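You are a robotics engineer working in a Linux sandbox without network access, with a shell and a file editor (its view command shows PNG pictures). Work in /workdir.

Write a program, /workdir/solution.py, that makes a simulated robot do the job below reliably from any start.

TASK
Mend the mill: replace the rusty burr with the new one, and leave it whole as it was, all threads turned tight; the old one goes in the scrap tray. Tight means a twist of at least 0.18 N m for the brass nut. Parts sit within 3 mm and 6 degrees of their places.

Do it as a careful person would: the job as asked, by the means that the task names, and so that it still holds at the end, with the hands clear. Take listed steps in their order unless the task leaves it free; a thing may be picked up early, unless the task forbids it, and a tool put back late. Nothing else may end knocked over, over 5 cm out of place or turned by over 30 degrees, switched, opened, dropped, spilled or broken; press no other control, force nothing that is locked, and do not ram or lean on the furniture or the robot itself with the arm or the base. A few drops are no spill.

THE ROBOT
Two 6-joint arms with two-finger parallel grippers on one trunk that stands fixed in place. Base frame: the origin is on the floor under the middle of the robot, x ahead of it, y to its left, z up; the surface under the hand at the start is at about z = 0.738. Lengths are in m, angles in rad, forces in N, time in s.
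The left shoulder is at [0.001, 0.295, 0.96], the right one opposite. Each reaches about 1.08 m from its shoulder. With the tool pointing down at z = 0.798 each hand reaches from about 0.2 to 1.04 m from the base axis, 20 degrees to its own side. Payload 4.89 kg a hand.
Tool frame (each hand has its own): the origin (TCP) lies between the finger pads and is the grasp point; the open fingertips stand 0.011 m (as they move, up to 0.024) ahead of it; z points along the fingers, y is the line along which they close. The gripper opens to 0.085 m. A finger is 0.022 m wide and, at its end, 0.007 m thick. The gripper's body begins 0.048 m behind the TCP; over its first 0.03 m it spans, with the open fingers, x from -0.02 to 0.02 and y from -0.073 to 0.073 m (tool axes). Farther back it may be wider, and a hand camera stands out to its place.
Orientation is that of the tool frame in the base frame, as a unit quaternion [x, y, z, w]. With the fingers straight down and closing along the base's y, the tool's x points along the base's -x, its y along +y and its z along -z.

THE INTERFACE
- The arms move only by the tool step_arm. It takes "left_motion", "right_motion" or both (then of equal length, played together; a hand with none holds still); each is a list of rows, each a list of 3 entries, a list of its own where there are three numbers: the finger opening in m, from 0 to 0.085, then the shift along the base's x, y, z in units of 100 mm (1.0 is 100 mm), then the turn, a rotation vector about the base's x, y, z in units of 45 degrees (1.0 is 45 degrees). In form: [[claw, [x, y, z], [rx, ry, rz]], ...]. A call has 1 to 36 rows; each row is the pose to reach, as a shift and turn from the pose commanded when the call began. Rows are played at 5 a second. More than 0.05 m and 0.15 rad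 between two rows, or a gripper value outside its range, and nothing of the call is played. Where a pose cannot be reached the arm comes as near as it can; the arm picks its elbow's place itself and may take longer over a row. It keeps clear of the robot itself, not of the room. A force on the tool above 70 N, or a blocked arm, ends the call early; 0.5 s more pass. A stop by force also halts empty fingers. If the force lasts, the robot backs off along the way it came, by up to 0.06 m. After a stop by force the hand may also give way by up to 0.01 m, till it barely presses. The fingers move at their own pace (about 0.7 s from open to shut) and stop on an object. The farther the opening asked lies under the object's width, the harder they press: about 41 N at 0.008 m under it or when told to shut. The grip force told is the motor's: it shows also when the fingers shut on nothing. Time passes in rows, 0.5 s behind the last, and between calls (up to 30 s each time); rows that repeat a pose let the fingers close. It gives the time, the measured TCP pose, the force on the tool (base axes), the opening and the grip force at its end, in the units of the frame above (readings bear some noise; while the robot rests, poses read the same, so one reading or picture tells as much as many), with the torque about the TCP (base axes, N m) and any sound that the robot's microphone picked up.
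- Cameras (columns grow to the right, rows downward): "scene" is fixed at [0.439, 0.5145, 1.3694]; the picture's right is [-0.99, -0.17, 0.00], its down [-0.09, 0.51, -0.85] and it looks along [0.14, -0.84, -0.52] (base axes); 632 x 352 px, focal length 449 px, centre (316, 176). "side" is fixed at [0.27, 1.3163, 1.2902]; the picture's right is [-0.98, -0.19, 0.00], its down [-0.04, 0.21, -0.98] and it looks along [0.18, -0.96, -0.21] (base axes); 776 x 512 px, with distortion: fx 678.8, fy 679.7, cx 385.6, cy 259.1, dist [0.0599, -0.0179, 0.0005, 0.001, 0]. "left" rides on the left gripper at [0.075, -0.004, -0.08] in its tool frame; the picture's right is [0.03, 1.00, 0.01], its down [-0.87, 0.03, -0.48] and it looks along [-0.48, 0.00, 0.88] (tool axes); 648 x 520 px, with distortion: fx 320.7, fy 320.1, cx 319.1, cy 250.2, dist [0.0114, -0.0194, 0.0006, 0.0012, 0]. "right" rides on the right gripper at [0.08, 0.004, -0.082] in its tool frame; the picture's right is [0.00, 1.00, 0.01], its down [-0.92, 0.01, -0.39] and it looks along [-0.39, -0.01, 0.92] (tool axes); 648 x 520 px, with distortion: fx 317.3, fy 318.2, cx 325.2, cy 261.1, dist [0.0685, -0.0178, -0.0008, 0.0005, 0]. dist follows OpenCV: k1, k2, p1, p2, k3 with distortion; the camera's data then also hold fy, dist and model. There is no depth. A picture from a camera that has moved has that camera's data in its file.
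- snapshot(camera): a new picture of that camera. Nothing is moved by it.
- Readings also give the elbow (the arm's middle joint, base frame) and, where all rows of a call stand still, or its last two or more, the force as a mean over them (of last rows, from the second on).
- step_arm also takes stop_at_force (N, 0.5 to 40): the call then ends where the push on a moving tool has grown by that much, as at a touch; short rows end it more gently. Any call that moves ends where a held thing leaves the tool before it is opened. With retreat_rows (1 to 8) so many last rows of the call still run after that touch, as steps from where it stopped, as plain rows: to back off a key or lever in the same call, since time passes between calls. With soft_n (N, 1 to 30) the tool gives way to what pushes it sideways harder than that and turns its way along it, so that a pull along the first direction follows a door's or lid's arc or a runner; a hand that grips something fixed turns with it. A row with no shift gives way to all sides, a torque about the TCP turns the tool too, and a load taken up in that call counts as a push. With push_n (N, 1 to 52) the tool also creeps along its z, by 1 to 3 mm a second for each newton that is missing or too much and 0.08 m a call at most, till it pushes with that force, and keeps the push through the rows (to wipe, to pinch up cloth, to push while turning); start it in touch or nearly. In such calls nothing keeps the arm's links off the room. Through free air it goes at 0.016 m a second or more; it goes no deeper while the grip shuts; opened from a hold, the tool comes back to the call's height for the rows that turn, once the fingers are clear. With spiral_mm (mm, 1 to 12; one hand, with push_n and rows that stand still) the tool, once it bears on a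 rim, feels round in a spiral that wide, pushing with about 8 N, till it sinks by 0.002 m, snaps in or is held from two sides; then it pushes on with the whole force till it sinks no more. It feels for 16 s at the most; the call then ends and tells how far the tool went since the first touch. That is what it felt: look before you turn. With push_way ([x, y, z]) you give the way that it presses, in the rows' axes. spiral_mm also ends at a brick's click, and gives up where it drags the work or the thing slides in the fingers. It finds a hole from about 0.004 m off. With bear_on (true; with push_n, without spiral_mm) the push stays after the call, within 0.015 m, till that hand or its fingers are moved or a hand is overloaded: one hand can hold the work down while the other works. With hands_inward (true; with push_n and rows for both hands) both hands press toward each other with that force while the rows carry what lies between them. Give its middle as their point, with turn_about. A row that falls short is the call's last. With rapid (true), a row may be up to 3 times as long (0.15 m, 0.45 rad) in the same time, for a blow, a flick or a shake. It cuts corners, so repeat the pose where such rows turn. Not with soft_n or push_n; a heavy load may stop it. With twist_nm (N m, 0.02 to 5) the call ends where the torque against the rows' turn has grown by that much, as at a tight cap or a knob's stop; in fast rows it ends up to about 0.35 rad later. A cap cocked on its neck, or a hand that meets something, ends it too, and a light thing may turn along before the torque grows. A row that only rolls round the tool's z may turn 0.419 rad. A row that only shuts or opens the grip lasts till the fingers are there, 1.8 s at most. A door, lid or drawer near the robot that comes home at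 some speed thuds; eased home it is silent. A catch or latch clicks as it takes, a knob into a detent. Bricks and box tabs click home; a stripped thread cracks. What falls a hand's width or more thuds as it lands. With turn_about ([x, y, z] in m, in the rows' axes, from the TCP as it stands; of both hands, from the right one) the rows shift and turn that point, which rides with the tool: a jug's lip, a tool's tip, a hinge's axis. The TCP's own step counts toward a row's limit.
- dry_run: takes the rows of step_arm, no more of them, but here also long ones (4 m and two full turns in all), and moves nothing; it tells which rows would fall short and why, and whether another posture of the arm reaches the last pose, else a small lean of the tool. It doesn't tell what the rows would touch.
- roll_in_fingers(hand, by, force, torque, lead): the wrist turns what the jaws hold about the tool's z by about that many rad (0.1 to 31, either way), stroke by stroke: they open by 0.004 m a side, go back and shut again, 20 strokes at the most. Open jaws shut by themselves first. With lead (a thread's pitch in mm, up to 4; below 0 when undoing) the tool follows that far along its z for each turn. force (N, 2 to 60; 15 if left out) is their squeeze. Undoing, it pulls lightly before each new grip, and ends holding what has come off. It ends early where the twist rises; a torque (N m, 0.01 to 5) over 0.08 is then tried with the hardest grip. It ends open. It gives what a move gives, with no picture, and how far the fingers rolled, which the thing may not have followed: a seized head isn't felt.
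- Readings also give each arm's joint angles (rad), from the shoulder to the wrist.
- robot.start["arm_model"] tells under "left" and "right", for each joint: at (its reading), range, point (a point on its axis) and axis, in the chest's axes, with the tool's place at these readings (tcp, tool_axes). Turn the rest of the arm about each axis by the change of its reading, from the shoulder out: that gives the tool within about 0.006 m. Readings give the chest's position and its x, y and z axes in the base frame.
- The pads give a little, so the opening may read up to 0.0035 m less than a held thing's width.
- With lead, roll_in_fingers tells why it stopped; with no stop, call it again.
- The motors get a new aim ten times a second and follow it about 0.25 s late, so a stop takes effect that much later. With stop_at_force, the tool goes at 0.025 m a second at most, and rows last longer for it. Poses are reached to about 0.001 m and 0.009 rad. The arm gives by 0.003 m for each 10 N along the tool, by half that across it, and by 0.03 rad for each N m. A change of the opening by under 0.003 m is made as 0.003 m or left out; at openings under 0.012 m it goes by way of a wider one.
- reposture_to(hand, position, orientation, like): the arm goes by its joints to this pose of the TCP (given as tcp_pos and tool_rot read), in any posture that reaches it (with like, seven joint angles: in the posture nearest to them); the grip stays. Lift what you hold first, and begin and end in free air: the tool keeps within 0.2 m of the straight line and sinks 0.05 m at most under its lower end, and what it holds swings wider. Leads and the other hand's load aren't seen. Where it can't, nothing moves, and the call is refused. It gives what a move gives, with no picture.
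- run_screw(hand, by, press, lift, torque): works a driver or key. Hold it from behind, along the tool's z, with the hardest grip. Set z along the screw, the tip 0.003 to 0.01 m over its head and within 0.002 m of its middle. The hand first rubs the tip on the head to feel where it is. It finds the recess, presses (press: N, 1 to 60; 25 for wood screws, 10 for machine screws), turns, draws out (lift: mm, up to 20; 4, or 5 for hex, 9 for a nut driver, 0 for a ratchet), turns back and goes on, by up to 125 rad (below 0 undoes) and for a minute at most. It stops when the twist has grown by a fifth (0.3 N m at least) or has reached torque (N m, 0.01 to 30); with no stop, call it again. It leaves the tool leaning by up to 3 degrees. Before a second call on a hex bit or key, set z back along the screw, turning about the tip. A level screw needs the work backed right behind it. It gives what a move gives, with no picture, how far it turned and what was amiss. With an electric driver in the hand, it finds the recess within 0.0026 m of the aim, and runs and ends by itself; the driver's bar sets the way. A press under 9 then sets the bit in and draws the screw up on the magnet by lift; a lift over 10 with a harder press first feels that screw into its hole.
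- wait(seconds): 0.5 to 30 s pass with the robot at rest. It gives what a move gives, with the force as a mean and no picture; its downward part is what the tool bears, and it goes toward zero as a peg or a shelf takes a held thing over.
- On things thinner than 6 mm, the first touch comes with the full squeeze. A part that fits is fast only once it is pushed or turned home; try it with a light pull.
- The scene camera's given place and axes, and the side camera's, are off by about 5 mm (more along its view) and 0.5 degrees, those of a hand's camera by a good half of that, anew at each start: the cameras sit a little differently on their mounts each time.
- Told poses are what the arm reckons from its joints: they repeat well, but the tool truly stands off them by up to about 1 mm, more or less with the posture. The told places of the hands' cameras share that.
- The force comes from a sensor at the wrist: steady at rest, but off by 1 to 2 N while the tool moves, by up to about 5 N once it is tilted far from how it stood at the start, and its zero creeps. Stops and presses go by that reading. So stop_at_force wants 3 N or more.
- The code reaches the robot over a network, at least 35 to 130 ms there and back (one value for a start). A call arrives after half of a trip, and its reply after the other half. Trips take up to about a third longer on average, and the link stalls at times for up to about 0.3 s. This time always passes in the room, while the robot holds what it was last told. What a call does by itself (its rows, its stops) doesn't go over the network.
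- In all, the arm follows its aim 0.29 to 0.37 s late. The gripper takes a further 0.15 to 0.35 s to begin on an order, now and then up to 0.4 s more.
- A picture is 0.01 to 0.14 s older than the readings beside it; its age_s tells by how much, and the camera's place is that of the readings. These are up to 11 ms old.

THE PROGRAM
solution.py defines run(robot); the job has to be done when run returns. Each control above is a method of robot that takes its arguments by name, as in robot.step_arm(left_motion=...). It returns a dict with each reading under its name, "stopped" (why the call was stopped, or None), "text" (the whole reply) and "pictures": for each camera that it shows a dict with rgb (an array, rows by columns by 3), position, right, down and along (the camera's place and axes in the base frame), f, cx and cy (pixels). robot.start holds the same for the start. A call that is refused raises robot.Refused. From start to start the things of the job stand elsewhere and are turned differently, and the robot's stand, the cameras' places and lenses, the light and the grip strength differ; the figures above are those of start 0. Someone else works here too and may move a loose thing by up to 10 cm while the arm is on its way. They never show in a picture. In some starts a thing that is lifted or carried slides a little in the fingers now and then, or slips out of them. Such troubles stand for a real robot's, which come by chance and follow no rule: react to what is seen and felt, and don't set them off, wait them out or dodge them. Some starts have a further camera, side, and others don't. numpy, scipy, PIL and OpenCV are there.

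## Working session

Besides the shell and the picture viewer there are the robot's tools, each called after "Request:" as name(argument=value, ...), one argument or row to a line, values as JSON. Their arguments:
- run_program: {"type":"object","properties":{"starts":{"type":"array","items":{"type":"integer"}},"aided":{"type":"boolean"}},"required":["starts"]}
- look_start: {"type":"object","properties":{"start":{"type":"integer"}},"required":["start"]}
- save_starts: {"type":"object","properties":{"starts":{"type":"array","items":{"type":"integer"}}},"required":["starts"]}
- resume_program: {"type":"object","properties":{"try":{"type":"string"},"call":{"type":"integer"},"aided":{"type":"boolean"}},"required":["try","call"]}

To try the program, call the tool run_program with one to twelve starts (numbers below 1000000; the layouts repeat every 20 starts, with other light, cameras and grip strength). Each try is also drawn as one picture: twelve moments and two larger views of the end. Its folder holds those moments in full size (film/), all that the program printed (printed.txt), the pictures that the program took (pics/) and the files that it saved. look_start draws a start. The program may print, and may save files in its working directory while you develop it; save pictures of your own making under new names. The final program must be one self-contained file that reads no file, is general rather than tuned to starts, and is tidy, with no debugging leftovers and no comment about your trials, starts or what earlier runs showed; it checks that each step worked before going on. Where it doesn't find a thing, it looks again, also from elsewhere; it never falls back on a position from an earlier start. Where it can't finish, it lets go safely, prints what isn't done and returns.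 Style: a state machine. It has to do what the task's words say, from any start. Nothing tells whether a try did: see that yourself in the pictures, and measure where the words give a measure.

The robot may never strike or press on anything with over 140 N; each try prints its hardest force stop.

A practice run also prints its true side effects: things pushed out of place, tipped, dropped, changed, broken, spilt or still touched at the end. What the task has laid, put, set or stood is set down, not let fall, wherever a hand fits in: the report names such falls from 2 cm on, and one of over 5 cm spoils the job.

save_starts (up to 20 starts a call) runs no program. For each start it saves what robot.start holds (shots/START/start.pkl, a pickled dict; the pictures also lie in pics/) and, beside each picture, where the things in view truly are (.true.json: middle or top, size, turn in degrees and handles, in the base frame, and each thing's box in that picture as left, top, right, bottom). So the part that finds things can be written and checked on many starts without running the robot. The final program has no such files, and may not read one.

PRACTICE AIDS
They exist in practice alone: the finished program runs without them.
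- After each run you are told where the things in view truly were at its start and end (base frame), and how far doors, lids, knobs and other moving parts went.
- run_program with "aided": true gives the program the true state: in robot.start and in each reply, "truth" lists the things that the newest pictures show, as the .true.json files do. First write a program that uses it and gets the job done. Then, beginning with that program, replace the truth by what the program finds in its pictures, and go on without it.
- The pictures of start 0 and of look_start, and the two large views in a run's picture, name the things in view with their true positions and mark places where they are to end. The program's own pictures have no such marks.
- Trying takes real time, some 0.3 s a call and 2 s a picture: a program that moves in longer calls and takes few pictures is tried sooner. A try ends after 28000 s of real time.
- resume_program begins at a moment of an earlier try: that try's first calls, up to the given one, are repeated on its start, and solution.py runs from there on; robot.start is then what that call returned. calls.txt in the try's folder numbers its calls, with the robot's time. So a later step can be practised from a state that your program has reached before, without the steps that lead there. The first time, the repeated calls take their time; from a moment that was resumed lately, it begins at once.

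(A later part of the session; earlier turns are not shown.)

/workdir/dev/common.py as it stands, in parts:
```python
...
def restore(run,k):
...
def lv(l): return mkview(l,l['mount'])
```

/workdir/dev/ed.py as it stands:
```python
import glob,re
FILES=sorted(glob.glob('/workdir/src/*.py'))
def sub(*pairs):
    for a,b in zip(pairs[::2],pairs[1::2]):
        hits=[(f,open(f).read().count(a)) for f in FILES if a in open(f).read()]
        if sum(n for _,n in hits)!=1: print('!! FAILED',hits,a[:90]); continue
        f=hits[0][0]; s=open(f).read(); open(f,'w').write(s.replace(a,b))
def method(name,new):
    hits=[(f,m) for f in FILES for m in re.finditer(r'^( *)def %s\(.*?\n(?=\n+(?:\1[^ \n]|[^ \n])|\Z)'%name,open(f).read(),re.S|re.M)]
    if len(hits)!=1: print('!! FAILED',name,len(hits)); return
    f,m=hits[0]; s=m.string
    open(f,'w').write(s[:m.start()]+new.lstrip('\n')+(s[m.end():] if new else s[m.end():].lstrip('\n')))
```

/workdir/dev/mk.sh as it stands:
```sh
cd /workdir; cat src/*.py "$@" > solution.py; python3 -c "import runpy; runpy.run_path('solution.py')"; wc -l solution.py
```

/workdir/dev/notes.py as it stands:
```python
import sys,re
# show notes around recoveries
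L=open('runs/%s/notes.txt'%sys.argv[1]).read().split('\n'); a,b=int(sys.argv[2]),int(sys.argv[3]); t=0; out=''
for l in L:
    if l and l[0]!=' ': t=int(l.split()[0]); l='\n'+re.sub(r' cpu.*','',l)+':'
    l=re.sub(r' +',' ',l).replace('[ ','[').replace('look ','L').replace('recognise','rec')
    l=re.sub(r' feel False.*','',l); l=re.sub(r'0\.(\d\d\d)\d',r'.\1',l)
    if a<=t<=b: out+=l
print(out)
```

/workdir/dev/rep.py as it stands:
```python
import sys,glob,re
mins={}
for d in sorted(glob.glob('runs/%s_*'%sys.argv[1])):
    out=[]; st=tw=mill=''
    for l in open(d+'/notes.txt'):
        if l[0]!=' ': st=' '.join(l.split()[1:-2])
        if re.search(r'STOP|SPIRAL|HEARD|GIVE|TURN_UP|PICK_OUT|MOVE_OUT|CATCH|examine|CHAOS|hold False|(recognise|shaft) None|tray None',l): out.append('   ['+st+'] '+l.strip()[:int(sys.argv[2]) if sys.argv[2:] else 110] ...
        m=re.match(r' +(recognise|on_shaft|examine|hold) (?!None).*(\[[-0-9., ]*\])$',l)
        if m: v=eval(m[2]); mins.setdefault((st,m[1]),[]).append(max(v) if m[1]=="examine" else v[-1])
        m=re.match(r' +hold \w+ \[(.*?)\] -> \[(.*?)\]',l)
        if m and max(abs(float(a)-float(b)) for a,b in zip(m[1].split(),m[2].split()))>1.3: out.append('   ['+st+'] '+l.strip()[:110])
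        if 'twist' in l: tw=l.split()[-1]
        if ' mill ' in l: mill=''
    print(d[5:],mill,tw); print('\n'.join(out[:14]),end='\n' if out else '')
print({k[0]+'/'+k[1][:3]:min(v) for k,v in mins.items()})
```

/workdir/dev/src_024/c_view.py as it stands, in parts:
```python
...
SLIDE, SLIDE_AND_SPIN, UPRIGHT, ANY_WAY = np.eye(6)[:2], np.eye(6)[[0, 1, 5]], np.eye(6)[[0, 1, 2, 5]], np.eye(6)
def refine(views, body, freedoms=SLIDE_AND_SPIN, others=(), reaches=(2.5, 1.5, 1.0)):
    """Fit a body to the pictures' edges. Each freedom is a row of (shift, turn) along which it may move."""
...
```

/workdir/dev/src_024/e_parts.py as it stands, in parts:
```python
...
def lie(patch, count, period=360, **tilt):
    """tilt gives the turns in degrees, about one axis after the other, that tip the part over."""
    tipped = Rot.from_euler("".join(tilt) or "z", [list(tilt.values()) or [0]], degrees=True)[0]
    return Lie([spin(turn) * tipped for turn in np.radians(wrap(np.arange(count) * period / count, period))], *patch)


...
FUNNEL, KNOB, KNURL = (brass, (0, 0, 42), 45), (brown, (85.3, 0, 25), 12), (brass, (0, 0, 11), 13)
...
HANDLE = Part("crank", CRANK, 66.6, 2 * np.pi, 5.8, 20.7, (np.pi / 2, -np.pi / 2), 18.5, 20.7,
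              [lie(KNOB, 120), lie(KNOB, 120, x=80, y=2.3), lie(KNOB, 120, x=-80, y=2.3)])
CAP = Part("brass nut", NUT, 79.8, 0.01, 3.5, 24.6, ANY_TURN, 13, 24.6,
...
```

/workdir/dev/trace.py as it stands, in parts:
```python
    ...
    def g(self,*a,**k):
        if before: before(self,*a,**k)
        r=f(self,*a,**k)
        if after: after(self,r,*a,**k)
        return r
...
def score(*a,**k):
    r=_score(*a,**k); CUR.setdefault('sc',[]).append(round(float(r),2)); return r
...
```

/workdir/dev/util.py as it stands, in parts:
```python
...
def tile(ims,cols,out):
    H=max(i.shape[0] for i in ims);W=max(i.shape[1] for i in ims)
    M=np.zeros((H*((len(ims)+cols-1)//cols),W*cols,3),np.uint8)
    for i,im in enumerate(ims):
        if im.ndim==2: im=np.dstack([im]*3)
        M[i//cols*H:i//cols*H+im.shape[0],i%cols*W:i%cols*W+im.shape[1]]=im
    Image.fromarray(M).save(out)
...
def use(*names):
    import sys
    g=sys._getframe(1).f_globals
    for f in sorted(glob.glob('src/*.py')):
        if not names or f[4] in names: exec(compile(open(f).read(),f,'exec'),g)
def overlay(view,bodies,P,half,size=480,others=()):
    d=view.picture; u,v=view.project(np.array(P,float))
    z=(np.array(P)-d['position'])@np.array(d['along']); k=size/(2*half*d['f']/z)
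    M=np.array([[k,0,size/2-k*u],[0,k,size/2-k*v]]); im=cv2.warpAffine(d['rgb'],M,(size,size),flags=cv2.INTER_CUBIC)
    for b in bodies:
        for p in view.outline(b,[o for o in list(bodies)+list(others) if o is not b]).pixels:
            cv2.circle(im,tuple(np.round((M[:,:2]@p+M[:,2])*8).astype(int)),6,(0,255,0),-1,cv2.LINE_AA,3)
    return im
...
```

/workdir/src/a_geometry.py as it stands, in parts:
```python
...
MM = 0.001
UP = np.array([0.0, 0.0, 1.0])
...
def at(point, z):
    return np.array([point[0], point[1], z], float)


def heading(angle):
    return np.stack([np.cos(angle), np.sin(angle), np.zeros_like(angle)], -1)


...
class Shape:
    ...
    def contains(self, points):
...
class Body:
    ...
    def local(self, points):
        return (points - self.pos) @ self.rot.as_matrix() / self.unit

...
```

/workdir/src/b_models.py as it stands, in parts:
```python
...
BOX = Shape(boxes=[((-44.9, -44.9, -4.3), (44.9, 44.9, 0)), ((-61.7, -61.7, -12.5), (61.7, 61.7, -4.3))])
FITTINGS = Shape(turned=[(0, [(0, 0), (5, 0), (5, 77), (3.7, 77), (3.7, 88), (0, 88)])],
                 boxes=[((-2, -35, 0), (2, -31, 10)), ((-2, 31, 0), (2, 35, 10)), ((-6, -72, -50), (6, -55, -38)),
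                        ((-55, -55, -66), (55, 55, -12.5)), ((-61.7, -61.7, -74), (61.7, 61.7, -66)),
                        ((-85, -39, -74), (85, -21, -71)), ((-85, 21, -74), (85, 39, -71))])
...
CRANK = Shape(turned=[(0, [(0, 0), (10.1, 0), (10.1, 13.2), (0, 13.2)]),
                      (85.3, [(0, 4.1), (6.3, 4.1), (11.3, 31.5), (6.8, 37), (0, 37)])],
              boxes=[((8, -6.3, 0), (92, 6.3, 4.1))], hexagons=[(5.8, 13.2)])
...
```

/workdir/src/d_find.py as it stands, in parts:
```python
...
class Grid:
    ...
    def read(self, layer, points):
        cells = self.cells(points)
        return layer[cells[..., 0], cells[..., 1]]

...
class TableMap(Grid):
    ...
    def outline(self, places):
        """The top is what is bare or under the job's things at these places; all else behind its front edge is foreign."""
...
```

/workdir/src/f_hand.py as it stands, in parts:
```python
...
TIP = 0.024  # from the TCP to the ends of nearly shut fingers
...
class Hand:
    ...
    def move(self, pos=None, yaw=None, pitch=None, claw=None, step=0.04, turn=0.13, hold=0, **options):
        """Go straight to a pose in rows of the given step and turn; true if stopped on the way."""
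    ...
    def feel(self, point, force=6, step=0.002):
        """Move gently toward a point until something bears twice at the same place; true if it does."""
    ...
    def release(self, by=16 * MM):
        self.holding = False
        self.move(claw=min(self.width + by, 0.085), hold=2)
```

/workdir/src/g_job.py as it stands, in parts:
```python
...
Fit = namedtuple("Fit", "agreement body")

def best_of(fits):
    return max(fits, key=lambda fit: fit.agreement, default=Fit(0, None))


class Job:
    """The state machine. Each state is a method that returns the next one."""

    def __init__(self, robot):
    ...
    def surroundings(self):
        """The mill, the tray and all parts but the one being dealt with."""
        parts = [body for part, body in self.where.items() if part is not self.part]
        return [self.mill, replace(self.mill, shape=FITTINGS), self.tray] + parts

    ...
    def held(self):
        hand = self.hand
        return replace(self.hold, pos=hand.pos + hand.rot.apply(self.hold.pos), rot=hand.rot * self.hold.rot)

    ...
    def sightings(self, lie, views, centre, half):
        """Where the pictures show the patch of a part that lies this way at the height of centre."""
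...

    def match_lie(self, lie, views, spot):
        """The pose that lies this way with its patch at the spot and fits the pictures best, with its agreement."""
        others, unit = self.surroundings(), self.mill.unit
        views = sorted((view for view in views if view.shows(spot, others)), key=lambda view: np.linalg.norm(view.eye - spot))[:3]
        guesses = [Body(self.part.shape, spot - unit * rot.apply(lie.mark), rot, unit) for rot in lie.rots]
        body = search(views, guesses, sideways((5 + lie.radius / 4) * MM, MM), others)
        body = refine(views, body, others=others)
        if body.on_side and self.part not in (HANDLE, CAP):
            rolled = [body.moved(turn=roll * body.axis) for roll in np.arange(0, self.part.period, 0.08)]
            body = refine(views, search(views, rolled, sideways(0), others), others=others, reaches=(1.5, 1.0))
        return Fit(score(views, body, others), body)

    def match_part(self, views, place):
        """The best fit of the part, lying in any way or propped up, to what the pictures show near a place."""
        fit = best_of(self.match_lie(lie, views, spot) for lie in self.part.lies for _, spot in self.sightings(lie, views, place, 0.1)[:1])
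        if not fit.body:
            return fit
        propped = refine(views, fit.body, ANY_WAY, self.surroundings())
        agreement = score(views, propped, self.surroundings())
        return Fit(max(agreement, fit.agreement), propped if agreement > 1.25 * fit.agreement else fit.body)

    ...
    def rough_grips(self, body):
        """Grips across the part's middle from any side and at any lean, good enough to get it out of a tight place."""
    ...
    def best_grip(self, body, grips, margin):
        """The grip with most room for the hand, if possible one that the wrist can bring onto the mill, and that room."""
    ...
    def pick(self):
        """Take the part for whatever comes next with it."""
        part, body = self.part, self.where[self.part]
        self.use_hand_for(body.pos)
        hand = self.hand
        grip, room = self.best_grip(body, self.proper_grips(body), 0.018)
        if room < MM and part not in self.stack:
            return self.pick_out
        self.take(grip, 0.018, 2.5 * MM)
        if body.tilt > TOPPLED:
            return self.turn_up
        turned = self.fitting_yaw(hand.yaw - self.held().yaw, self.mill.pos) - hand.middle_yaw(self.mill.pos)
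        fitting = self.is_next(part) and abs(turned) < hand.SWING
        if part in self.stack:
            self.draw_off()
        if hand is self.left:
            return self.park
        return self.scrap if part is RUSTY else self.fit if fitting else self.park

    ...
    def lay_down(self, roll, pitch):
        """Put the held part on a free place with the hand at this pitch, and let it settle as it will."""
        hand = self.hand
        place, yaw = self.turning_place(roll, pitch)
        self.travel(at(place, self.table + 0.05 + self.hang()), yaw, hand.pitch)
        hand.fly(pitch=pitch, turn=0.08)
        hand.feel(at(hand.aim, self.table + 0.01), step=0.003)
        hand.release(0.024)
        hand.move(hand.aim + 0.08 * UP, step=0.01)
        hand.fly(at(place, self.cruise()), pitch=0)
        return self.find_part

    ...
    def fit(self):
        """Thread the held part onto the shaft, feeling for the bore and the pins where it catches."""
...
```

View /workdir/v/u1.png

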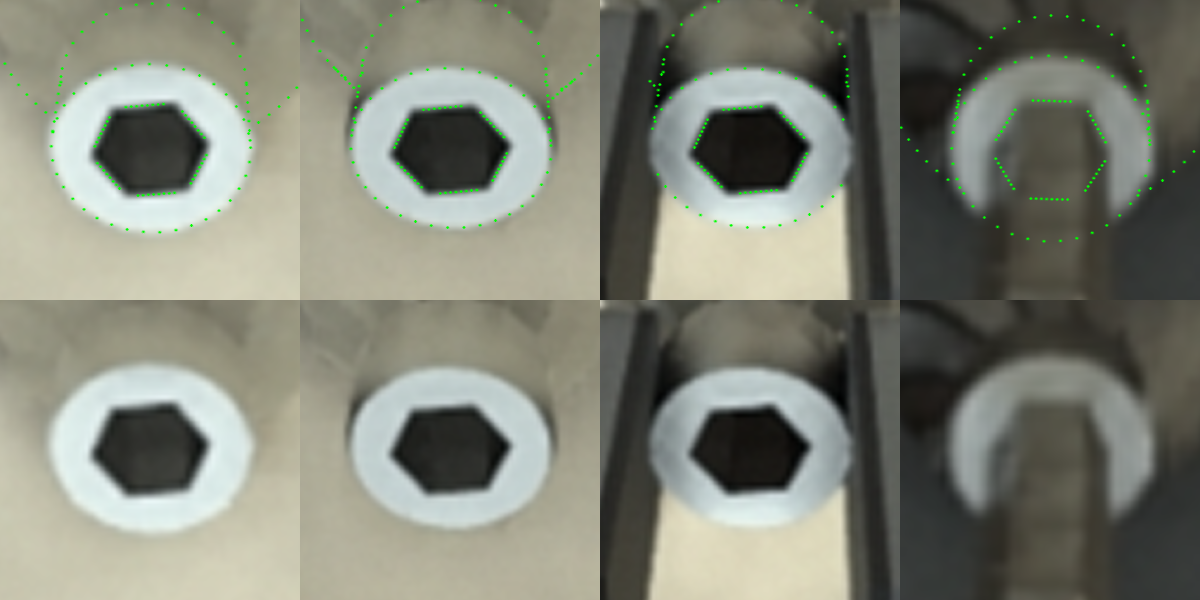

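```bash
cd /workdir && python3 dev/notes.py 025_start128 380 600 | cut -c1-1300; python3 dev/notes.py 025_start137 400 440 | cut -c1-500;  python3 dev/notes.py 020_start105 0 2000 | grep SPIRAL | cut -c1-500; for r in runs/01[4-9]*; do n=$(grep -c SPIRAL $r/notes.txt); [ "$n" != 0 ] && echo -n "$r:$n "; done
```

```text
381 FIND_PART hopper: L28 L29 L30 L31 examine [.662 .087 .745] yaw 73.7 tilt 0.0 [0.66, 0.1, 0.66]
400 PICK hopper: grip [.662 .087 .817] yaw 74 pitch 0.00 w 21.0 room 30.0  L32 rec [.662 .087 .745] yaw -106.2 tilt 0.0 [0.66] L33 rec [.662 .087 .745] yaw -106.1 tilt 0.0 [0.61] L34 rec [.662 .087 .745] yaw -105.9 tilt 0.0 [0.53] width .021
423 FIT hopper: L35 hold True [-0.4 0. 72.5] -> [-0.4 -0.2 72.5] [.606 -.223 .923] yaw -104.6 tilt 0.0 [0.56, 0.02] feel True [0.5 -0.2 18. ] [0.2, 0.4, -0.9] STOP 453.4 [.606 -.224 .897] stopped in row 3 (right hand): it sank and bears again, or is held from two sides; the commanded pose is now t SPIRAL [.606 -.224 .897] feel True [0. 0.1 6.5] [1.3, 0.0, -1.5] feel True [0.3 -0.4 6.4] [0.8, -0.6, -2.0] STOP 464.3 [.606 -.225 .897] stopped in row 3 (right hand): it sank and bears again, or is held from two sides; the commanded pose is now t SPIRAL [.606 -.225 .897] feel True [0.3 0.3 6.5] [1.3, 1.0, -1.5] feel True [0.2 -0.6 6.5] [1.0, 0.1, -2.0] STOP 475.9 [0.606 -.225 .897] stopped in row 3 (right hand): it sank and bears again, or is held from two sides; the commanded pose is now t SPIRAL [0.606 -.225 .897] feel True [0.1 0.2 6.3] [1.6, -0.3, -2.1] feel True [0.2 -0.7 6.5] [1.4, -1.1, -2.3] STOP 488.7 [.606 -0.225 .897] stopped in row 3 (right hand): it sank and bears again, or is held from two sides; the commanded pose is now t SPIRAL [.606 -0.225 .897] feel True [0. 0.2 6.3] [0.2, -0.2, -2.0] feel True [0.4 0.1 6.2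] [0.4, -0.1, -1.5] STOP 499.4 [.606 -.224 .897] stopped in row 3 (right hand): it sank and bears again, or is held from two sides; the commanded pose is now t SPI
543 PARK hopper: feel True [0.1 -0.3 19. ] [0.5, -0.7, -1.8] L36 rec [.659 .089 .745] yaw -95.7 tilt 0.0 [0.61]
558 PICK hopper: grip [.659 .089 .817] yaw 84 pitch 0.00 w 21.0 room 30.0  L37 rec [.659 .090 .745] yaw -95.8 tilt 0.0 [0.67] L38 rec [0.659 .089 .745] yaw -95.5 tilt 0.0 [0.59] L39 rec [.658 .089 .745] yaw -95.2 tilt 0.0 [0.54] width .021
574 FIT hopper: L40 hold True [0.5 -0.1 72.4] -> [0.6 -0. 72.4] [.606 -.224 .923] yaw -105.2 tilt 0.0 [0.54, 0.03]
598 CHECK_FIT hopper: L41 on_shaft [.606 -.223 .820] yaw -104.6 tilt 0.0 [0.63]
600 PICK crank: grip [.482 -.380 .775] yaw -14 pitch 0.00 w 21.0 room 30.0  L42 rec [.482 -.380 .745] yaw -104.4 tilt 0.0 [0.62] L43 rec [.482 -.379 .745] yaw -104.4 tilt 0.0 [0.64] L44 rec [.482 -.380 .745] yaw -104.2 tilt 0.0 [0.63] width .021

433 CHECK_FIT hopper: L28 on_shaft [.546 -.114 .805] yaw -101.0 tilt 0.0 [0.66]
434 PICK crank: grip [.447 -.281 0.76 ] yaw -11 pitch 0.00 w 21.1 room 30.0  L29 rec [0.447 -0.282 .730] yaw -101.0 tilt 0.0 [0.62] L30 rec [0.447 -0.282 .730] yaw -101.0 tilt 0.0 [0.61] L31 rec [.446 -.281 .730] yaw -101.0 tilt 0.0 [0.61] width .021
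368 FIT hopper: L25 hold True [0.2 -0.2 73. ] -> [-0.2 0. 73. ] [.657 .135 .910] yaw -79.0 tilt 0.0 [0.58] feel True [0.1 0.5 13.1] [0.3, 0.4, 1.7] STOP 396.7 [.657 .136 .882] stopped in row 3 (right hand): it sank and bears again, or is held from two sides; the commanded pose is now t SPIRAL [.657 .136 .882]
runs/014_start1: runs/018_start0: grep: runs/014_start1/notes.txt: No such file or directory
grep: runs/018_start0/notes.txt: No such file or directory
```

```bash
cd /workdir && cp -r src dev/src_025 && cd dev && python3 - <<'E'
from ed import *
sub("lie(KNOB, 120, x=-80, y=2.3)])","lie(KNOB, 120, x=-80, y=2.3), lie(KNOB, 120, x=180, y=-15)])")
sub("self.sightings(lie, views, place, 0.1)[:1])","self.sightings(lie, views, place, 0.1)[:2])")
sub('''def best_of(fits):
    return max(fits, key=lambda fit: fit.agreement, default=Fit(0, None))
''','''def best_of(fits):
    return max(fits, key=lambda fit: fit.agreement, default=Fit(0, None))


def on_knob(body):
    return body.shape is CRANK and body.tilt > 2.4
''')
sub("        if room < MM and part not in self.stack:\n","        if on_knob(body) or room < MM and part not in self.stack:\n")
sub('''        hand.release(0.024)
        hand.move(hand.aim + 0.08 * UP, step=0.01)''','''        hand.release(0.024)
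        if on_knob(self.held()):
            hand.feel(hand.aim + 0.03 * heading(yaw + np.pi / 2))  # tips it onto its side
        hand.move(hand.aim + 0.08 * UP, step=0.01)''')
E
cd .. && cat dev/mkres.py && cat > dev/u23.py <<'E'
import sys,time; sys.path.insert(0,'dev')
from util import *
use(); exec(open('dev/common.py').read())
for run,k in (('025_start128',48),('025_start136',43),('025_start136',46)):
    J,L=restore(run,k); V=[lv(L[i]) for i in (k-2,k-1,k)]; t=time.time()
    f=J.match_part(V,at(L[k]['pos'],J.table)); b=f.body; print(f.agreement,b.pos,np.degrees(b.tilt),time.time()-t)
    if on_knob(b): g,r=J.best_grip(b,J.rough_grips(b),0.01); print(g,r,g.tcp[2]-TIP-J.table,np.degrees(g.yaw-b.yaw))
E
python3 dev/u23.py
```

```text
import sys,pickle,base64,zlib,subprocess,glob
# mkres.py run look state : solution.py that goes on from that look
run,k,state=sys.argv[1],int(sys.argv[2]),sys.argv[3]
L=pickle.load(open(f'runs/{run}/log.pkl','rb')); M=pickle.load(open(f'runs/{run}/maps.pkl','rb'))
blob=base64.b64encode(zlib.compress(pickle.dumps((L[k],M)))).decode()
open('/tmp/res.py','w').write('''
import base64,zlib
def run(robot):
    l,M=pickle.loads(zlib.decompress(base64.b64decode(%r)))
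    PARTS={p.name:p for p in WORN+[NEW]}
    def unpk(t,shape): return None if t is None else Body(shape,t[0],Rot.from_quat(t[1]),t[2])
    J=Job(robot); d=l['job']; J.mill=unpk(d['mill'],BOX); t=d['tray']; J.tray=unpk(t[0],tray_walls(*t[1])); J.stack=[PARTS[n] for n in d['stack']]
    J.where={PARTS[n]:unpk(b,PARTS[n].shape) for n,b in d['where'].items()}; J.part=PARTS.get(d['part']); J.hold=J.part and unpk(d['hold'],J.part.shape); J.scrapped=d['scrapped']
    J.hand=getattr(J,l['side']); J.hand.mount=l['mount']; J.hand.yaw=J.hand.wound(J.hand.yaw,J.hand.pos)
    J.map=TableMap(J.mill,J.table)
    if len(M)==3: J.map.seen=J.map.bare=np.pad(M[0],50)
    else: J.map.seen,J.map.bare,J.map.taken=M[1:]
    J.map.front=J.map.depth[J.map.bare&(abs(J.map.across)<0.1)].min(initial=0); J.map.outline([J.mill.pos,J.tray.pos])
    J.find_mill=J.%s; J.run()
'''%(blob,state))
subprocess.run(['sh','dev/mk.sh','dev/trace.py','/tmp/res.py']+sys.argv[4:])
c=[l.split()[0] for l in open(f'runs/{run}/calls.txt') if 'snapshot' in l]; print('call',c[k],L[k]['t'])
0.6309229022439978 [ 0.493 -0.34   0.745] 0.0 9.407112836837769
0.564254723965125 [ 0.529 -0.411  0.758] 165.00000000000003 16.14325475692749
Grip(tcp=array([ 0.534, -0.366,  0.788]), yaw=np.float64(1.4742769685487243), pitch=0, width=np.float64(0.012357187321831433), skew=np.float64(0.0)) 0.03 0.021967559416570803 -6.361109362927034e-14
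0.4079779046078481 [ 0.635 -0.167  0.742] 0.0 12.667541742324829
```

```bash
cd /workdir && cat > dev/u23.py <<'E'
import sys,time; sys.path.insert(0,'dev')
from util import *
use(); exec(open('dev/common.py').read())
J,L=restore('025_start136',46); k=46; V=[lv(L[i]) for i in (k-2,k-1,k)]
f=J.match_part(V,at(L[k]['pos'],J.table)); b=f.body; O=J.surroundings()
print(f.agreement,[len(v.outline(b,O).points) for v in V],[len(v.outline(b).points) for v in V],[o.shape.contains(o.local(b.hull)).mean() for o in O])
tile([overlay(v,[b],b.middle,0.09,300,O) for v in V],3,'v/u1.png')
E
python3 dev/u23.py
```

```text
0.4079779046078481 [233, 0, 82] [367, 304, 369] [np.float64(0.0), np.float64(0.3295711060948081), np.float64(0.0), np.float64(0.0), np.float64(0.0), np.float64(0.0), np.float64(0.0)]
```

View /workdir/v/u1.png

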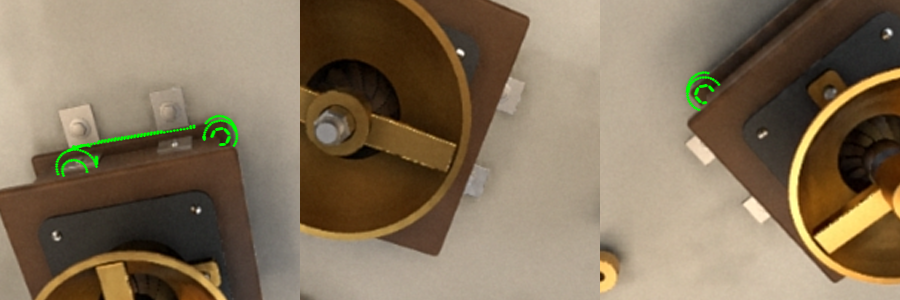

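```bash
cd /workdir/dev && python3 - <<'E'
from ed import *
sub('''    def match_lie(self, lie, views, spot):''','''    def judged(self, views, body):
        """A pose with its agreement with the pictures, which counts less the more of the part would be inside the mill."""
        buried = sum(shape.contains(self.mill.local(body.hull)).mean() for shape in (BOX, FITTINGS))
        return Fit(score(views, body, self.surroundings()) * (1 - 2 * buried), body)

    def match_lie(self, lie, views, spot):''')
sub("        return Fit(score(views, body, others), body)\n","        return self.judged(views, body)\n")
sub('''        propped = refine(views, fit.body, ANY_WAY, self.surroundings())
        agreement = score(views, propped, self.surroundings())
''','''        agreement, propped = self.judged(views, refine(views, fit.body, ANY_WAY, self.surroundings()))
''')
E
cd .. && python3 dev/mkres.py 025_start136 40 find_part
```

```text
1536 solution.py
call 249 505.8
```

Request:
resume_program(
  try="025_start136",
  call=249,
)

```text
start 136: the program ran to its end; ended at 1059 s after 238 calls; force stops 0; side effects: none; picture: runs/026_start136/film.png
truly, at the start (base frame, m): new burr middle [0.501, -0.05, 0.76], turned 7.0 degrees; hopper middle [0.569, -0.207, 0.848], turned -103.0 degrees; iron crank middle [0.559, -0.248, 0.898], turned -103.0 degrees; brass nut middle [0.569, -0.207, 0.902], turned -103.0 degrees; rusty burr middle [0.569, -0.207, 0.833], turned -103.0 degrees; scrap tray top [0.532, -0.507, 0.747], turned -100.0 degrees; scrap tray middle [0.532, -0.507, 0.758], turned -100.0 degrees
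truly, at the end (base frame, m): new burr middle [0.569, -0.207, 0.833], turned 16.0 degrees; hopper middle [0.569, -0.207, 0.848], turned -104.0 degrees; iron crank middle [0.559, -0.247, 0.898], turned -104.0 degrees; brass nut middle [0.569, -0.207, 0.902], turned 167.0 degrees; rusty burr middle [0.531, -0.526, 0.765], turned -124.0 degrees; scrap tray top [0.525, -0.553, 0.747], turned -92.0 degrees; scrap tray middle [0.525, -0.553, 0.758], turned -92.0 degrees
fit, crank: it slipped out of the fingers
fit, crank: it slipped out of the fingers
The mill is mended and the rusty burr is in the scrap tray.
```

```bash
cd /workdir && python3 dev/notes.py 026_start136 0 900 | cut -c1-330; sh dev/mk.sh dev/trace.py
```

```text
506 FIND_PART crank: L0 on_shaft None [0.16] L1 L2 L3 L4 examine [.529 -.411 .757] yaw 84.5 tilt 165.0 [0.23, 0.17, 0.17, 0.13, 0.24, 0.19, 0.54, 0.16, 0.58]
529 PICK crank: grip [.530 -.400 .770] yaw -95 pitch -0.26 w 20.3 room 2.4 
529 PICK_OUT crank: grip [.533 -.366 .788] yaw 85 pitch 0.00 w 12.4 room 30.0 ROUGH L5 rec [.528 -.411 .757] yaw 84.4 tilt 165.0 [0.58] L6 rec [.528 -.411 .757] yaw 84.5 tilt 165.0 [0.59] L7 rec [.529 -0.412 .757] yaw 84.6 tilt 165.0 [0.54] width .013
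563 MOVE_OUT crank: turning at [.728 -.566 .742] -1.74 gap 0.048 feel True [0.2 -0.1 40.1] [0.0, 0.1, 0.7]
592 FIND_PART crank: L8 L9 L10 L11 examine [.785 -.543 .752] yaw 157.7 tilt 80.0 [0.13, 0.56, 0.15, 0.19, 0.57]
613 PICK crank: grip [.763 -.534 .770] yaw -22 pitch -0.26 w 20.3 room 30.0  L12 rec [.785 -.543 .752] yaw 157.8 tilt 80.0 [0.5] L13 rec [.786 -.543 .752] yaw 157.7 tilt 80.0 [0.46] L14 rec [0.786 -.543 .752] yaw 157.5 tilt 80.0 [0.46] width .020
644 TURN_UP crank: turning at [.608 .073 .742] 1.40 gap 0.058 feel True [0.3 0.6 19.5] [0.2, 0.9, 2.3]
675 FIND_PART crank: L15 L16 L17 L18 examine [.612 .065 .742] yaw 16.2 tilt 0.0 [0.61, 0.2, 0.09, 0.1, 0.17, 0.16, 0.2, 0.15, 0.61]
695 PICK crank: grip [.612 .065 .772] yaw 106 pitch 0.00 w 20.3 room 30.0  L19 rec [.612 .065 .742] yaw 16.3 tilt 0.0 [0.66] L20 rec [.612 .065 .742] yaw 16.3 tilt 0.0 [0.66] L21 rec [.612 .064 .742] yaw 16.4 tilt 0.0 [0.61] width .020
729 FIT crank: STOP 731.1 [.611 .065 .960] stopped in row 8 (right hand): the held thing left the tool; the commanded pose is now the measured one
731 RECOVER crank:
733 FIND_PART crank: L22 L23 L24 L25 examine [.565 .051 .742] yaw 16.2 tilt 0.0 [0.63, 0.22, 0.1, 0.16, 0.21, 0.63]
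754 PICK crank: grip [.565 .051 .772] yaw 106 pitch 0.00 w 20.3 room 30.0  L26 rec [.565 .051 .742] yaw 16.3 tilt 0.0 [0.65] L27 rec [.565 .050 .742] yaw 16.2 tilt 0.0 [0.65] L28 rec [.565 .050 .742] yaw 16.3 tilt 0.0 [0.61] width .020
784 FIT crank: HEARD thud 787.7 STOP 787.7 [.566 -.014 .960] stopped in row 5 (right hand): the held thing left the tool; the commanded pose is now the measured one
788 RECOVER crank:
790 FIND_PART crank: L29 L30 L31 L32 examine [.551 .011 .742] yaw -1.0 tilt 0.0 [0.61, 0.23, 0.09, 0.13, 0.21, 0.21, 0.23, 0.62]
810 PICK crank: grip [.551 .011 .772] yaw 89 pitch 0.00 w 20.3 room 21.8  L33 rec [.550 .011 .742] yaw -0.9 tilt 0.0 [0.64] L34 rec [.551 .011 .742] yaw -0.9 tilt 0.0 [0.65] L35 rec [.550 .011 .742] yaw -0.9 tilt 0.0 [0.6] width .020
846 FIT crank: L36 hold True [0.4 0. 29.6] -> [0.3 0.4 29.6] [.569 -.206 .915] yaw -103.0 tilt 0.0 [0.58, 0.03]
862 CHECK_FIT crank: L37 on_shaft [.568 -.206 .880] yaw -103.3 tilt 3.5 [0.55]
863 PICK brass nut: grip [.620 -.030 .769] yaw 14 pitch 0.00 w 24.1 room 30.0  L38 rec [0.621 -.030 .742] yaw 127.4 tilt 0.0 [0.72] L39 rec [.620 -.030 .742] yaw 176.9 tilt 0.0 [0.73] L40 rec [.620 -.030 .742] yaw -156.9 tilt 0.0 [0.7] width .024
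885 FIT brass nut: L41 hold True [0.1 0.2 27.7] -> [0.2 0.6 27.7] [.568 -.207 .915] yaw -12.8 tilt 0.0 [0.55, 0.29] feel True [-0.1 -0.6 9.7] [-0.4, -0.1, 0.7]
1522 solution.py
```

Request:
run_program(
  starts=[140,141,142,143,144,145,146,147,148,149,150,151],
)

```text
start 140: the program ran to its end; ended at 617 s after 311 calls; force stops 0; side effects: none; picture: runs/027_start140/film.png
truly, at the start (base frame, m): new burr middle [0.679, -0.006, 0.756], turned 97.0 degrees; hopper middle [0.587, -0.115, 0.845], turned -105.0 degrees; iron crank middle [0.577, -0.157, 0.896], turned -105.0 degrees; brass nut middle [0.587, -0.115, 0.9], turned -105.0 degrees; rusty burr middle [0.587, -0.115, 0.83], turned -105.0 degrees; scrap tray top [0.544, -0.423, 0.742], turned -89.0 degrees; scrap tray middle [0.544, -0.423, 0.752], turned -89.0 degrees; leaflet middle [0.832, -0.236, 0.88], turned -108.0 degrees
truly, at the end (base frame, m): new burr middle [0.587, -0.116, 0.83], turned 75.0 degrees; hopper middle [0.588, -0.116, 0.845], turned -105.0 degrees; iron crank middle [0.577, -0.157, 0.896], turned -105.0 degrees; brass nut middle [0.587, -0.115, 0.9], turned 150.0 degrees; rusty burr middle [0.545, -0.424, 0.76], turned -137.0 degrees; scrap tray top [0.544, -0.423, 0.742], turned -89.0 degrees; scrap tray middle [0.544, -0.423, 0.752], turned -89.0 degrees
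park, brass nut: it slipped out of the fingers
The mill is mended and the rusty burr is in the scrap tray.

start 141: the program ran to its end; ended at 837 s after 385 calls; force stops 0; side effects: none; picture: runs/027_start141/film.png
truly, at the start (base frame, m): new burr middle [0.702, 0.249, 0.765], turned -160.0 degrees; hopper middle [0.645, 0.004, 0.858], turned -88.0 degrees; iron crank middle [0.647, -0.04, 0.911], turned -88.0 degrees; brass nut middle [0.645, 0.004, 0.915], turned -88.0 degrees; rusty burr middle [0.645, 0.004, 0.842], turned -88.0 degrees; scrap tray top [0.698, -0.274, 0.751], turned -103.0 degrees; scrap tray middle [0.698, -0.274, 0.761], turned -103.0 degrees
truly, at the end (base frame, m): new burr middle [0.645, 0.004, 0.842], turned -147.0 degrees; hopper middle [0.645, 0.005, 0.858], turned -88.0 degrees; iron crank middle [0.647, -0.04, 0.911], turned -88.0 degrees; brass nut middle [0.645, 0.004, 0.915], turned -59.0 degrees; rusty burr middle [0.7, -0.274, 0.769], turned -119.0 degrees; scrap tray top [0.698, -0.274, 0.751], turned -103.0 degrees
park, crank: it slipped out of the fingers
fit, crank: it slipped out of the fingers
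fit, crank: it slipped out of the fingers
The mill is mended and the rusty burr is in the scrap tray.

start 142: the program ran to its end; ended at 598 s after 289 calls; force stops 0; side effects: none; picture: runs/027_start142/film.png
truly, at the start (base frame, m): new burr middle [0.523, 0.098, 0.759], turned 69.0 degrees; hopper middle [0.516, -0.125, 0.85], turned -96.0 degrees; iron crank middle [0.511, -0.17, 0.902], turned -96.0 degrees; brass nut middle [0.516, -0.125, 0.91], turned -28.0 degrees; rusty burr middle [0.516, -0.125, 0.835], turned -96.0 degrees; scrap tray top [0.524, -0.439, 0.744], turned -76.0 degrees; scrap tray middle [0.524, -0.439, 0.753], turned -76.0 degrees
truly, at the end (base frame, m): new burr middle [0.516, -0.125, 0.835], turned 23.0 degrees; hopper middle [0.516, -0.125, 0.85], turned -96.0 degrees; iron crank middle [0.511, -0.169, 0.904], turned -96.0 degrees; brass nut middle [0.516, -0.125, 0.907], turned 29.0 degrees; rusty burr middle [0.525, -0.44, 0.762], turned -140.0 degrees; scrap tray top [0.524, -0.439, 0.744], turned -76.0 degrees; scrap tray middle [0.524, -0.439, 0.753], turned -76.0 degrees
The mill is mended and the rusty burr is in the scrap tray.

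start 143: the program ran to its end; ended at 617 s after 297 calls; force stops 0; side effects: none; picture: runs/027_start143/film.png
truly, at the start (base frame, m): new burr middle [0.473, 0.137, 0.763], turned 53.0 degrees; hopper middle [0.542, -0.047, 0.852], turned -91.0 degrees; iron crank middle [0.542, -0.09, 0.903], turned -91.0 degrees; brass nut middle [0.542, -0.047, 0.907], turned -91.0 degrees; rusty burr middle [0.542, -0.047, 0.837], turned -91.0 degrees; scrap tray top [0.596, -0.335, 0.75], turned -108.0 degrees; scrap tray middle [0.596, -0.335, 0.761], turned -108.0 degrees
truly, at the end (base frame, m): new burr middle [0.542, -0.047, 0.837], turned 28.0 degrees; hopper middle [0.543, -0.047, 0.852], turned -91.0 degrees; iron crank middle [0.542, -0.09, 0.903], turned -91.0 degrees; brass nut middle [0.542, -0.047, 0.907], turned -177.0 degrees; rusty burr middle [0.599, -0.335, 0.768], turned -125.0 degrees; scrap tray top [0.596, -0.335, 0.75], turned -108.0 degrees; scrap tray middle [0.596, -0.335, 0.761], turned -108.0 degrees
The mill is mended and the rusty burr is in the scrap tray.

start 144: the program ran to its end; ended at 608 s after 281 calls; force stops 0; side effects: none; picture: runs/027_start144/film.png
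truly, at the start (base frame, m): new burr middle [0.405, 0.17, 0.767], turned -87.0 degrees; hopper middle [0.562, 0.143, 0.859], turned -76.0 degrees; iron crank middle [0.573, 0.099, 0.913], turned -76.0 degrees; brass nut middle [0.562, 0.143, 0.917], turned -76.0 degrees; rusty burr middle [0.562, 0.143, 0.844], turned -76.0 degrees; scrap tray top [0.692, -0.113, 0.752], turned -59.0 degrees; scrap tray middle [0.692, -0.113, 0.761], turned -59.0 degrees
truly, at the end (base frame, m): new burr middle [0.562, 0.143, 0.844], turned -77.0 degrees; hopper middle [0.561, 0.142, 0.859], turned -76.0 degrees; iron crank middle [0.573, 0.099, 0.913], turned -76.0 degrees; brass nut middle [0.562, 0.143, 0.917], turned 89.0 degrees; rusty burr middle [0.694, -0.113, 0.77], turned -105.0 degrees; scrap tray top [0.692, -0.113, 0.752], turned -59.0 degrees
The mill is mended and the rusty burr is in the scrap tray.

start 145: the program ran to its end; ended at 590 s after 284 calls; force stops 0; side effects: none; picture: runs/027_start145/film.png
truly, at the start (base frame, m): new burr middle [0.447, 0.151, 0.753], turned 135.0 degrees; hopper middle [0.657, 0.136, 0.842], turned -79.0 degrees; iron crank middle [0.665, 0.094, 0.894], turned -79.0 degrees; brass nut middle [0.657, 0.136, 0.897], turned -79.0 degrees; rusty burr middle [0.657, 0.136, 0.827], turned -79.0 degrees; scrap tray top [0.737, -0.15, 0.739], turned -95.0 degrees; scrap tray middle [0.737, -0.15, 0.749], turned -95.0 degrees
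truly, at the end (base frame, m): new burr middle [0.657, 0.136, 0.827], turned 160.0 degrees; hopper middle [0.657, 0.136, 0.842], turned -79.0 degrees; iron crank middle [0.665, 0.094, 0.894], turned -79.0 degrees; brass nut middle [0.657, 0.136, 0.897], turned 15.0 degrees; rusty burr middle [0.739, -0.15, 0.757], turned -109.0 degrees; scrap tray top [0.737, -0.15, 0.739], turned -95.0 degrees
The mill is mended and the rusty burr is in the scrap tray.

start 146: the program ran to its end; ended at 588 s after 283 calls; force stops 0; side effects: none; picture: runs/027_start146/film.png
truly, at the start (base frame, m): new burr middle [0.573, 0.068, 0.759], turned 95.0 degrees; hopper middle [0.63, -0.228, 0.851], turned -102.0 degrees; iron crank middle [0.621, -0.271, 0.905], turned -102.0 degrees; brass nut middle [0.63, -0.228, 0.908], turned -102.0 degrees; rusty burr middle [0.63, -0.228, 0.836], turned -102.0 degrees; scrap tray top [0.606, -0.544, 0.745], turned -98.0 degrees; scrap tray middle [0.606, -0.544, 0.755], turned -98.0 degrees
truly, at the end (base frame, m): new burr middle [0.63, -0.228, 0.836], turned 79.0 degrees; hopper middle [0.63, -0.228, 0.851], turned -102.0 degrees; iron crank middle [0.621, -0.271, 0.905], turned -102.0 degrees; brass nut middle [0.63, -0.228, 0.908], turned -24.0 degrees; rusty burr middle [0.607, -0.546, 0.763], turned -132.0 degrees; scrap tray top [0.606, -0.544, 0.745], turned -98.0 degrees; scrap tray middle [0.606, -0.544, 0.755], turned -98.0 degrees
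The mill is mended and the rusty burr is in the scrap tray.

start 147: the program ran to its end; ended at 740 s after 351 calls; force stops 0; side effects: none; picture: runs/027_start147/film.png
truly, at the start (base frame, m): new burr middle [0.759, -0.007, 0.752], turned -82.0 degrees; hopper middle [0.653, -0.017, 0.842], turned -97.0 degrees; iron crank middle [0.648, -0.06, 0.894], turned -97.0 degrees; brass nut middle [0.653, -0.017, 0.897], turned -97.0 degrees; rusty burr middle [0.653, -0.017, 0.827], turned -97.0 degrees; scrap tray top [0.599, -0.17, 0.739], turned 85.0 degrees
truly, at the end (base frame, m): new burr middle [0.653, -0.017, 0.827], turned 143.0 degrees; hopper middle [0.653, -0.017, 0.842], turned -97.0 degrees; iron crank middle [0.648, -0.06, 0.894], turned -97.0 degrees; brass nut middle [0.653, -0.017, 0.897], turned 166.0 degrees; rusty burr middle [0.601, -0.169, 0.757], turned -102.0 degrees; scrap tray top [0.599, -0.17, 0.739], turned 85.0 degrees
pick, hopper: it slipped out of the fingers
fit, crank: it slipped out of the fingers
The mill is mended and the rusty burr is in the scrap tray.

start 148: the program ran to its end; ended at 723 s after 344 calls; force stops 0; side effects: none; picture: runs/027_start148/film.png
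truly, at the start (base frame, m): new burr middle [0.703, -0.023, 0.764], turned 33.0 degrees; hopper middle [0.607, -0.224, 0.854], turned -105.0 degrees; iron crank middle [0.596, -0.266, 0.906], turned -105.0 degrees; brass nut middle [0.607, -0.224, 0.91], turned -15.0 degrees; rusty burr middle [0.607, -0.224, 0.839], turned -105.0 degrees; scrap tray top [0.573, -0.543, 0.749], turned -117.0 degrees; scrap tray middle [0.573, -0.543, 0.759], turned -117.0 degrees
truly, at the end (base frame, m): new burr middle [0.607, -0.224, 0.839], turned -44.0 degrees; hopper middle [0.607, -0.224, 0.854], turned -104.0 degrees; iron crank middle [0.596, -0.266, 0.906], turned -105.0 degrees; brass nut middle [0.607, -0.224, 0.91], turned -23.0 degrees; rusty burr middle [0.575, -0.544, 0.768], turned -133.0 degrees; scrap tray top [0.573, -0.543, 0.749], turned -117.0 degrees; scrap tray middle [0.573, -0.543, 0.759], turned -117.0 degrees
park, crank: it slipped out of the fingers
pick, brass nut: it is no longer where it was
The mill is mended and the rusty burr is in the scrap tray.

start 149: the program ran to its end; ended at 604 s after 284 calls; force stops 0; side effects: none; picture: runs/027_start149/film.png
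truly, at the start (base frame, m): new burr middle [0.605, 0.075, 0.766], turned 91.0 degrees; hopper middle [0.656, -0.056, 0.86], turned -92.0 degrees; iron crank middle [0.655, -0.101, 0.913], turned -92.0 degrees; brass nut middle [0.656, -0.056, 0.918], turned 54.0 degrees; rusty burr middle [0.656, -0.056, 0.844], turned -92.0 degrees; scrap tray top [0.69, -0.385, 0.751], turned -92.0 degrees; scrap tray middle [0.69, -0.385, 0.762], turned -92.0 degrees
truly, at the end (base frame, m): new burr middle [0.656, -0.056, 0.844], turned -151.0 degrees; hopper middle [0.656, -0.055, 0.86], turned -92.0 degrees; iron crank middle [0.655, -0.101, 0.914], turned -92.0 degrees; brass nut middle [0.656, -0.056, 0.917], turned -179.0 degrees; rusty burr middle [0.693, -0.385, 0.77], turned -115.0 degrees; scrap tray top [0.69, -0.385, 0.751], turned -92.0 degrees
The mill is mended and the rusty burr is in the scrap tray.

start 150: the program ran to its end; ended at 644 s after 316 calls; force stops 0; side effects: none; picture: runs/027_start150/film.png
truly, at the start (base frame, m): new burr middle [0.549, 0.226, 0.767], turned 22.0 degrees; hopper middle [0.685, -0.04, 0.856], turned -95.0 degrees; iron crank middle [0.681, -0.083, 0.907], turned -95.0 degrees; brass nut middle [0.685, -0.04, 0.91], turned -95.0 degrees; rusty burr middle [0.685, -0.04, 0.841], turned -95.0 degrees; scrap tray top [0.708, -0.362, 0.754], turned -112.0 degrees
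truly, at the end (base frame, m): new burr middle [0.685, -0.04, 0.841], turned -34.0 degrees; hopper middle [0.685, -0.041, 0.856], turned -95.0 degrees; iron crank middle [0.681, -0.083, 0.907], turned -95.0 degrees; brass nut middle [0.685, -0.04, 0.91], turned 128.0 degrees; rusty burr middle [0.711, -0.363, 0.772], turned -127.0 degrees; scrap tray top [0.708, -0.362, 0.754], turned -112.0 degrees
The mill is mended and the rusty burr is in the scrap tray.

start 151: the program ran to its end; ended at 611 s after 292 calls; force stops 0; side effects: none; picture: runs/027_start151/film.png
truly, at the start (base frame, m): new burr middle [0.789, -0.02, 0.758], turned -104.0 degrees; hopper middle [0.674, -0.097, 0.847], turned -104.0 degrees; iron crank middle [0.663, -0.139, 0.896], turned -104.0 degrees; brass nut middle [0.674, -0.097, 0.904], turned 175.0 degrees; rusty burr middle [0.674, -0.097, 0.832], turned -104.0 degrees; scrap tray top [0.635, -0.378, 0.744], turned -110.0 degrees
truly, at the end (base frame, m): new burr middle [0.674, -0.097, 0.832], turned 77.0 degrees; hopper middle [0.674, -0.097, 0.847], turned -104.0 degrees; iron crank middle [0.664, -0.138, 0.898], turned -104.0 degrees; brass nut middle [0.674, -0.097, 0.902], turned 163.0 degrees; rusty burr middle [0.638, -0.379, 0.762], turned -129.0 degrees; scrap tray top [0.635, -0.378, 0.744], turned -110.0 degrees; scrap tray middle [0.635, -0.378, 0.754], turned -110.0 degrees
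park, hopper: it slipped out of the fingers
The mill is mended and the rusty burr is in the scrap tray.
```

```bash
cd /workdir && python3 dev/rep.py 027 2>&1 | cut -c1-200
```

```text
027_start140  0.48
   [PARK brass nut] STOP 202.4 [0.616  0.0962 0.8028] stopped in row 8 (right hand): the held thing left the tool; the commanded p
   [FIND_PART brass nut] examine [0.6183 0.0945 0.7372] yaw -15.5 tilt 0.0 [0.6, 0.3, 0.29, 0.44, 0.65]
027_start141  0.37
   [PARK crank] STOP 237.8 [ 0.5522 -0.1759  0.8156] stopped in row 8 (right hand): the held thing left the tool; the commande
   [FIND_PART crank] examine [ 0.5508 -0.1425  0.7457] yaw -83.2 tilt 0.0 [0.56, 0.19, 0.09, 0.24, 0.62]
   [FIT crank] STOP 515.9 [ 0.5515 -0.1429  0.9199] stopped in row 6 (right hand): the held thing left the tool; the commande
   [FIND_PART crank] examine [ 0.5429 -0.0754  0.7457] yaw -85.7 tilt 0.0 [0.57, 0.1, 0.2, 0.11, 0.15, 0.22, 0.61]
   [FIT crank] STOP 575.1 [ 0.5432 -0.0762  0.8947] stopped in row 5 (right hand): the held thing left the tool; the commande
   [FIND_PART crank] examine [ 0.5432 -0.0419  0.7457] yaw -90.1 tilt 0.0 [0.6, 0.25, 0.19, 0.13, 0.22, 0.61]
027_start142  0.32
027_start143  0.38
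027_start144  0.36
027_start145  0.36
   [FIT new burr] hold True [ 0.2  0.2 49.7] -> [ 0.1  0.2 53.4] [0.6577 0.1364 0.9081] yaw 46.7 tilt 0.0 [0.49, 0.21]
027_start146  0.34
027_start147  0.33
   [PICK hopper] STOP 236.1 [ 0.6536 -0.0165  0.9395] stopped in row 15 (right hand): the held thing left the tool; the command
   [FIT crank] hold False [ 0.2 -0.2 30. ] -> [ 1.2  0.1 30. ] [ 0.6522 -0.017   0.9106] yaw -96.3 tilt 0.0 [0.28, 0.05]
   [MOVE_OUT crank] 433 MOVE_OUT crank cpu 12
   [FIND_PART crank] examine [ 0.7314 -0.3368  0.7329] yaw -87.9 tilt 0.0 [0.59, 0.09, 0.15, 0.21, 0.59]
   [FIT crank] STOP 502.3 [ 0.7309 -0.3368  0.8424] stopped in row 4 (right hand): the held thing left the tool; the commande
   [FIND_PART crank] examine [ 0.7327 -0.329   0.7329] yaw -91.1 tilt 0.0 [0.59, 0.15, 0.11, 0.24, 0.59]
027_start148  0.48
   [PARK crank] HEARD thud 201.3
   [PARK crank] STOP 201.3 [ 0.5124 -0.347   0.9696] stopped in row 7 (right hand): the held thing left the tool; the commande
   [FIND_PART crank] examine [ 0.5442 -0.3109  0.7546] yaw -112.7 tilt 80.0 [0.12, 0.52, 0.22, 0.11, 0.21, 0.23, 0.54]
   [TURN_UP crank] 412 TURN_UP crank cpu 24
   [FIND_PART crank] examine [0.6491 0.0875 0.7445] yaw 20.1 tilt 0.0 [0.53, 0.1, 0.14, 0.21, 0.6]
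   [PICK brass nut] recognise None [0.02]
   [FIND_PART brass nut] examine [ 0.5513 -0.0717  0.7445] yaw 8.3 tilt 0.0 [0.62, 0.29, 0.33, 0.45, 0.62]
027_start149  0.35
027_start150  0.37
027_start151  0.36
   [PARK hopper] STOP 235.2 [0.6058 0.0811 0.8518] stopped in row 9 (right hand): the held thing left the tool; the commanded p
   [FIND_PART hopper] examine [0.5863 0.0834 0.7394] yaw -87.5 tilt 0.0 [0.64, 0.1, 0.64]
{'FIND_PART brass nut/exa': 0.62, 'PARK crank/rec': 0.56, 'PARK hopper/rec': 0.64, 'SCRAP rusty burr/rec': 0.6, 'PICK new burr/rec': 0.38, 'FIT new burr/hol': 0.21, 'CHECK_FIT new burr/on_': 0.36, 'PI
```

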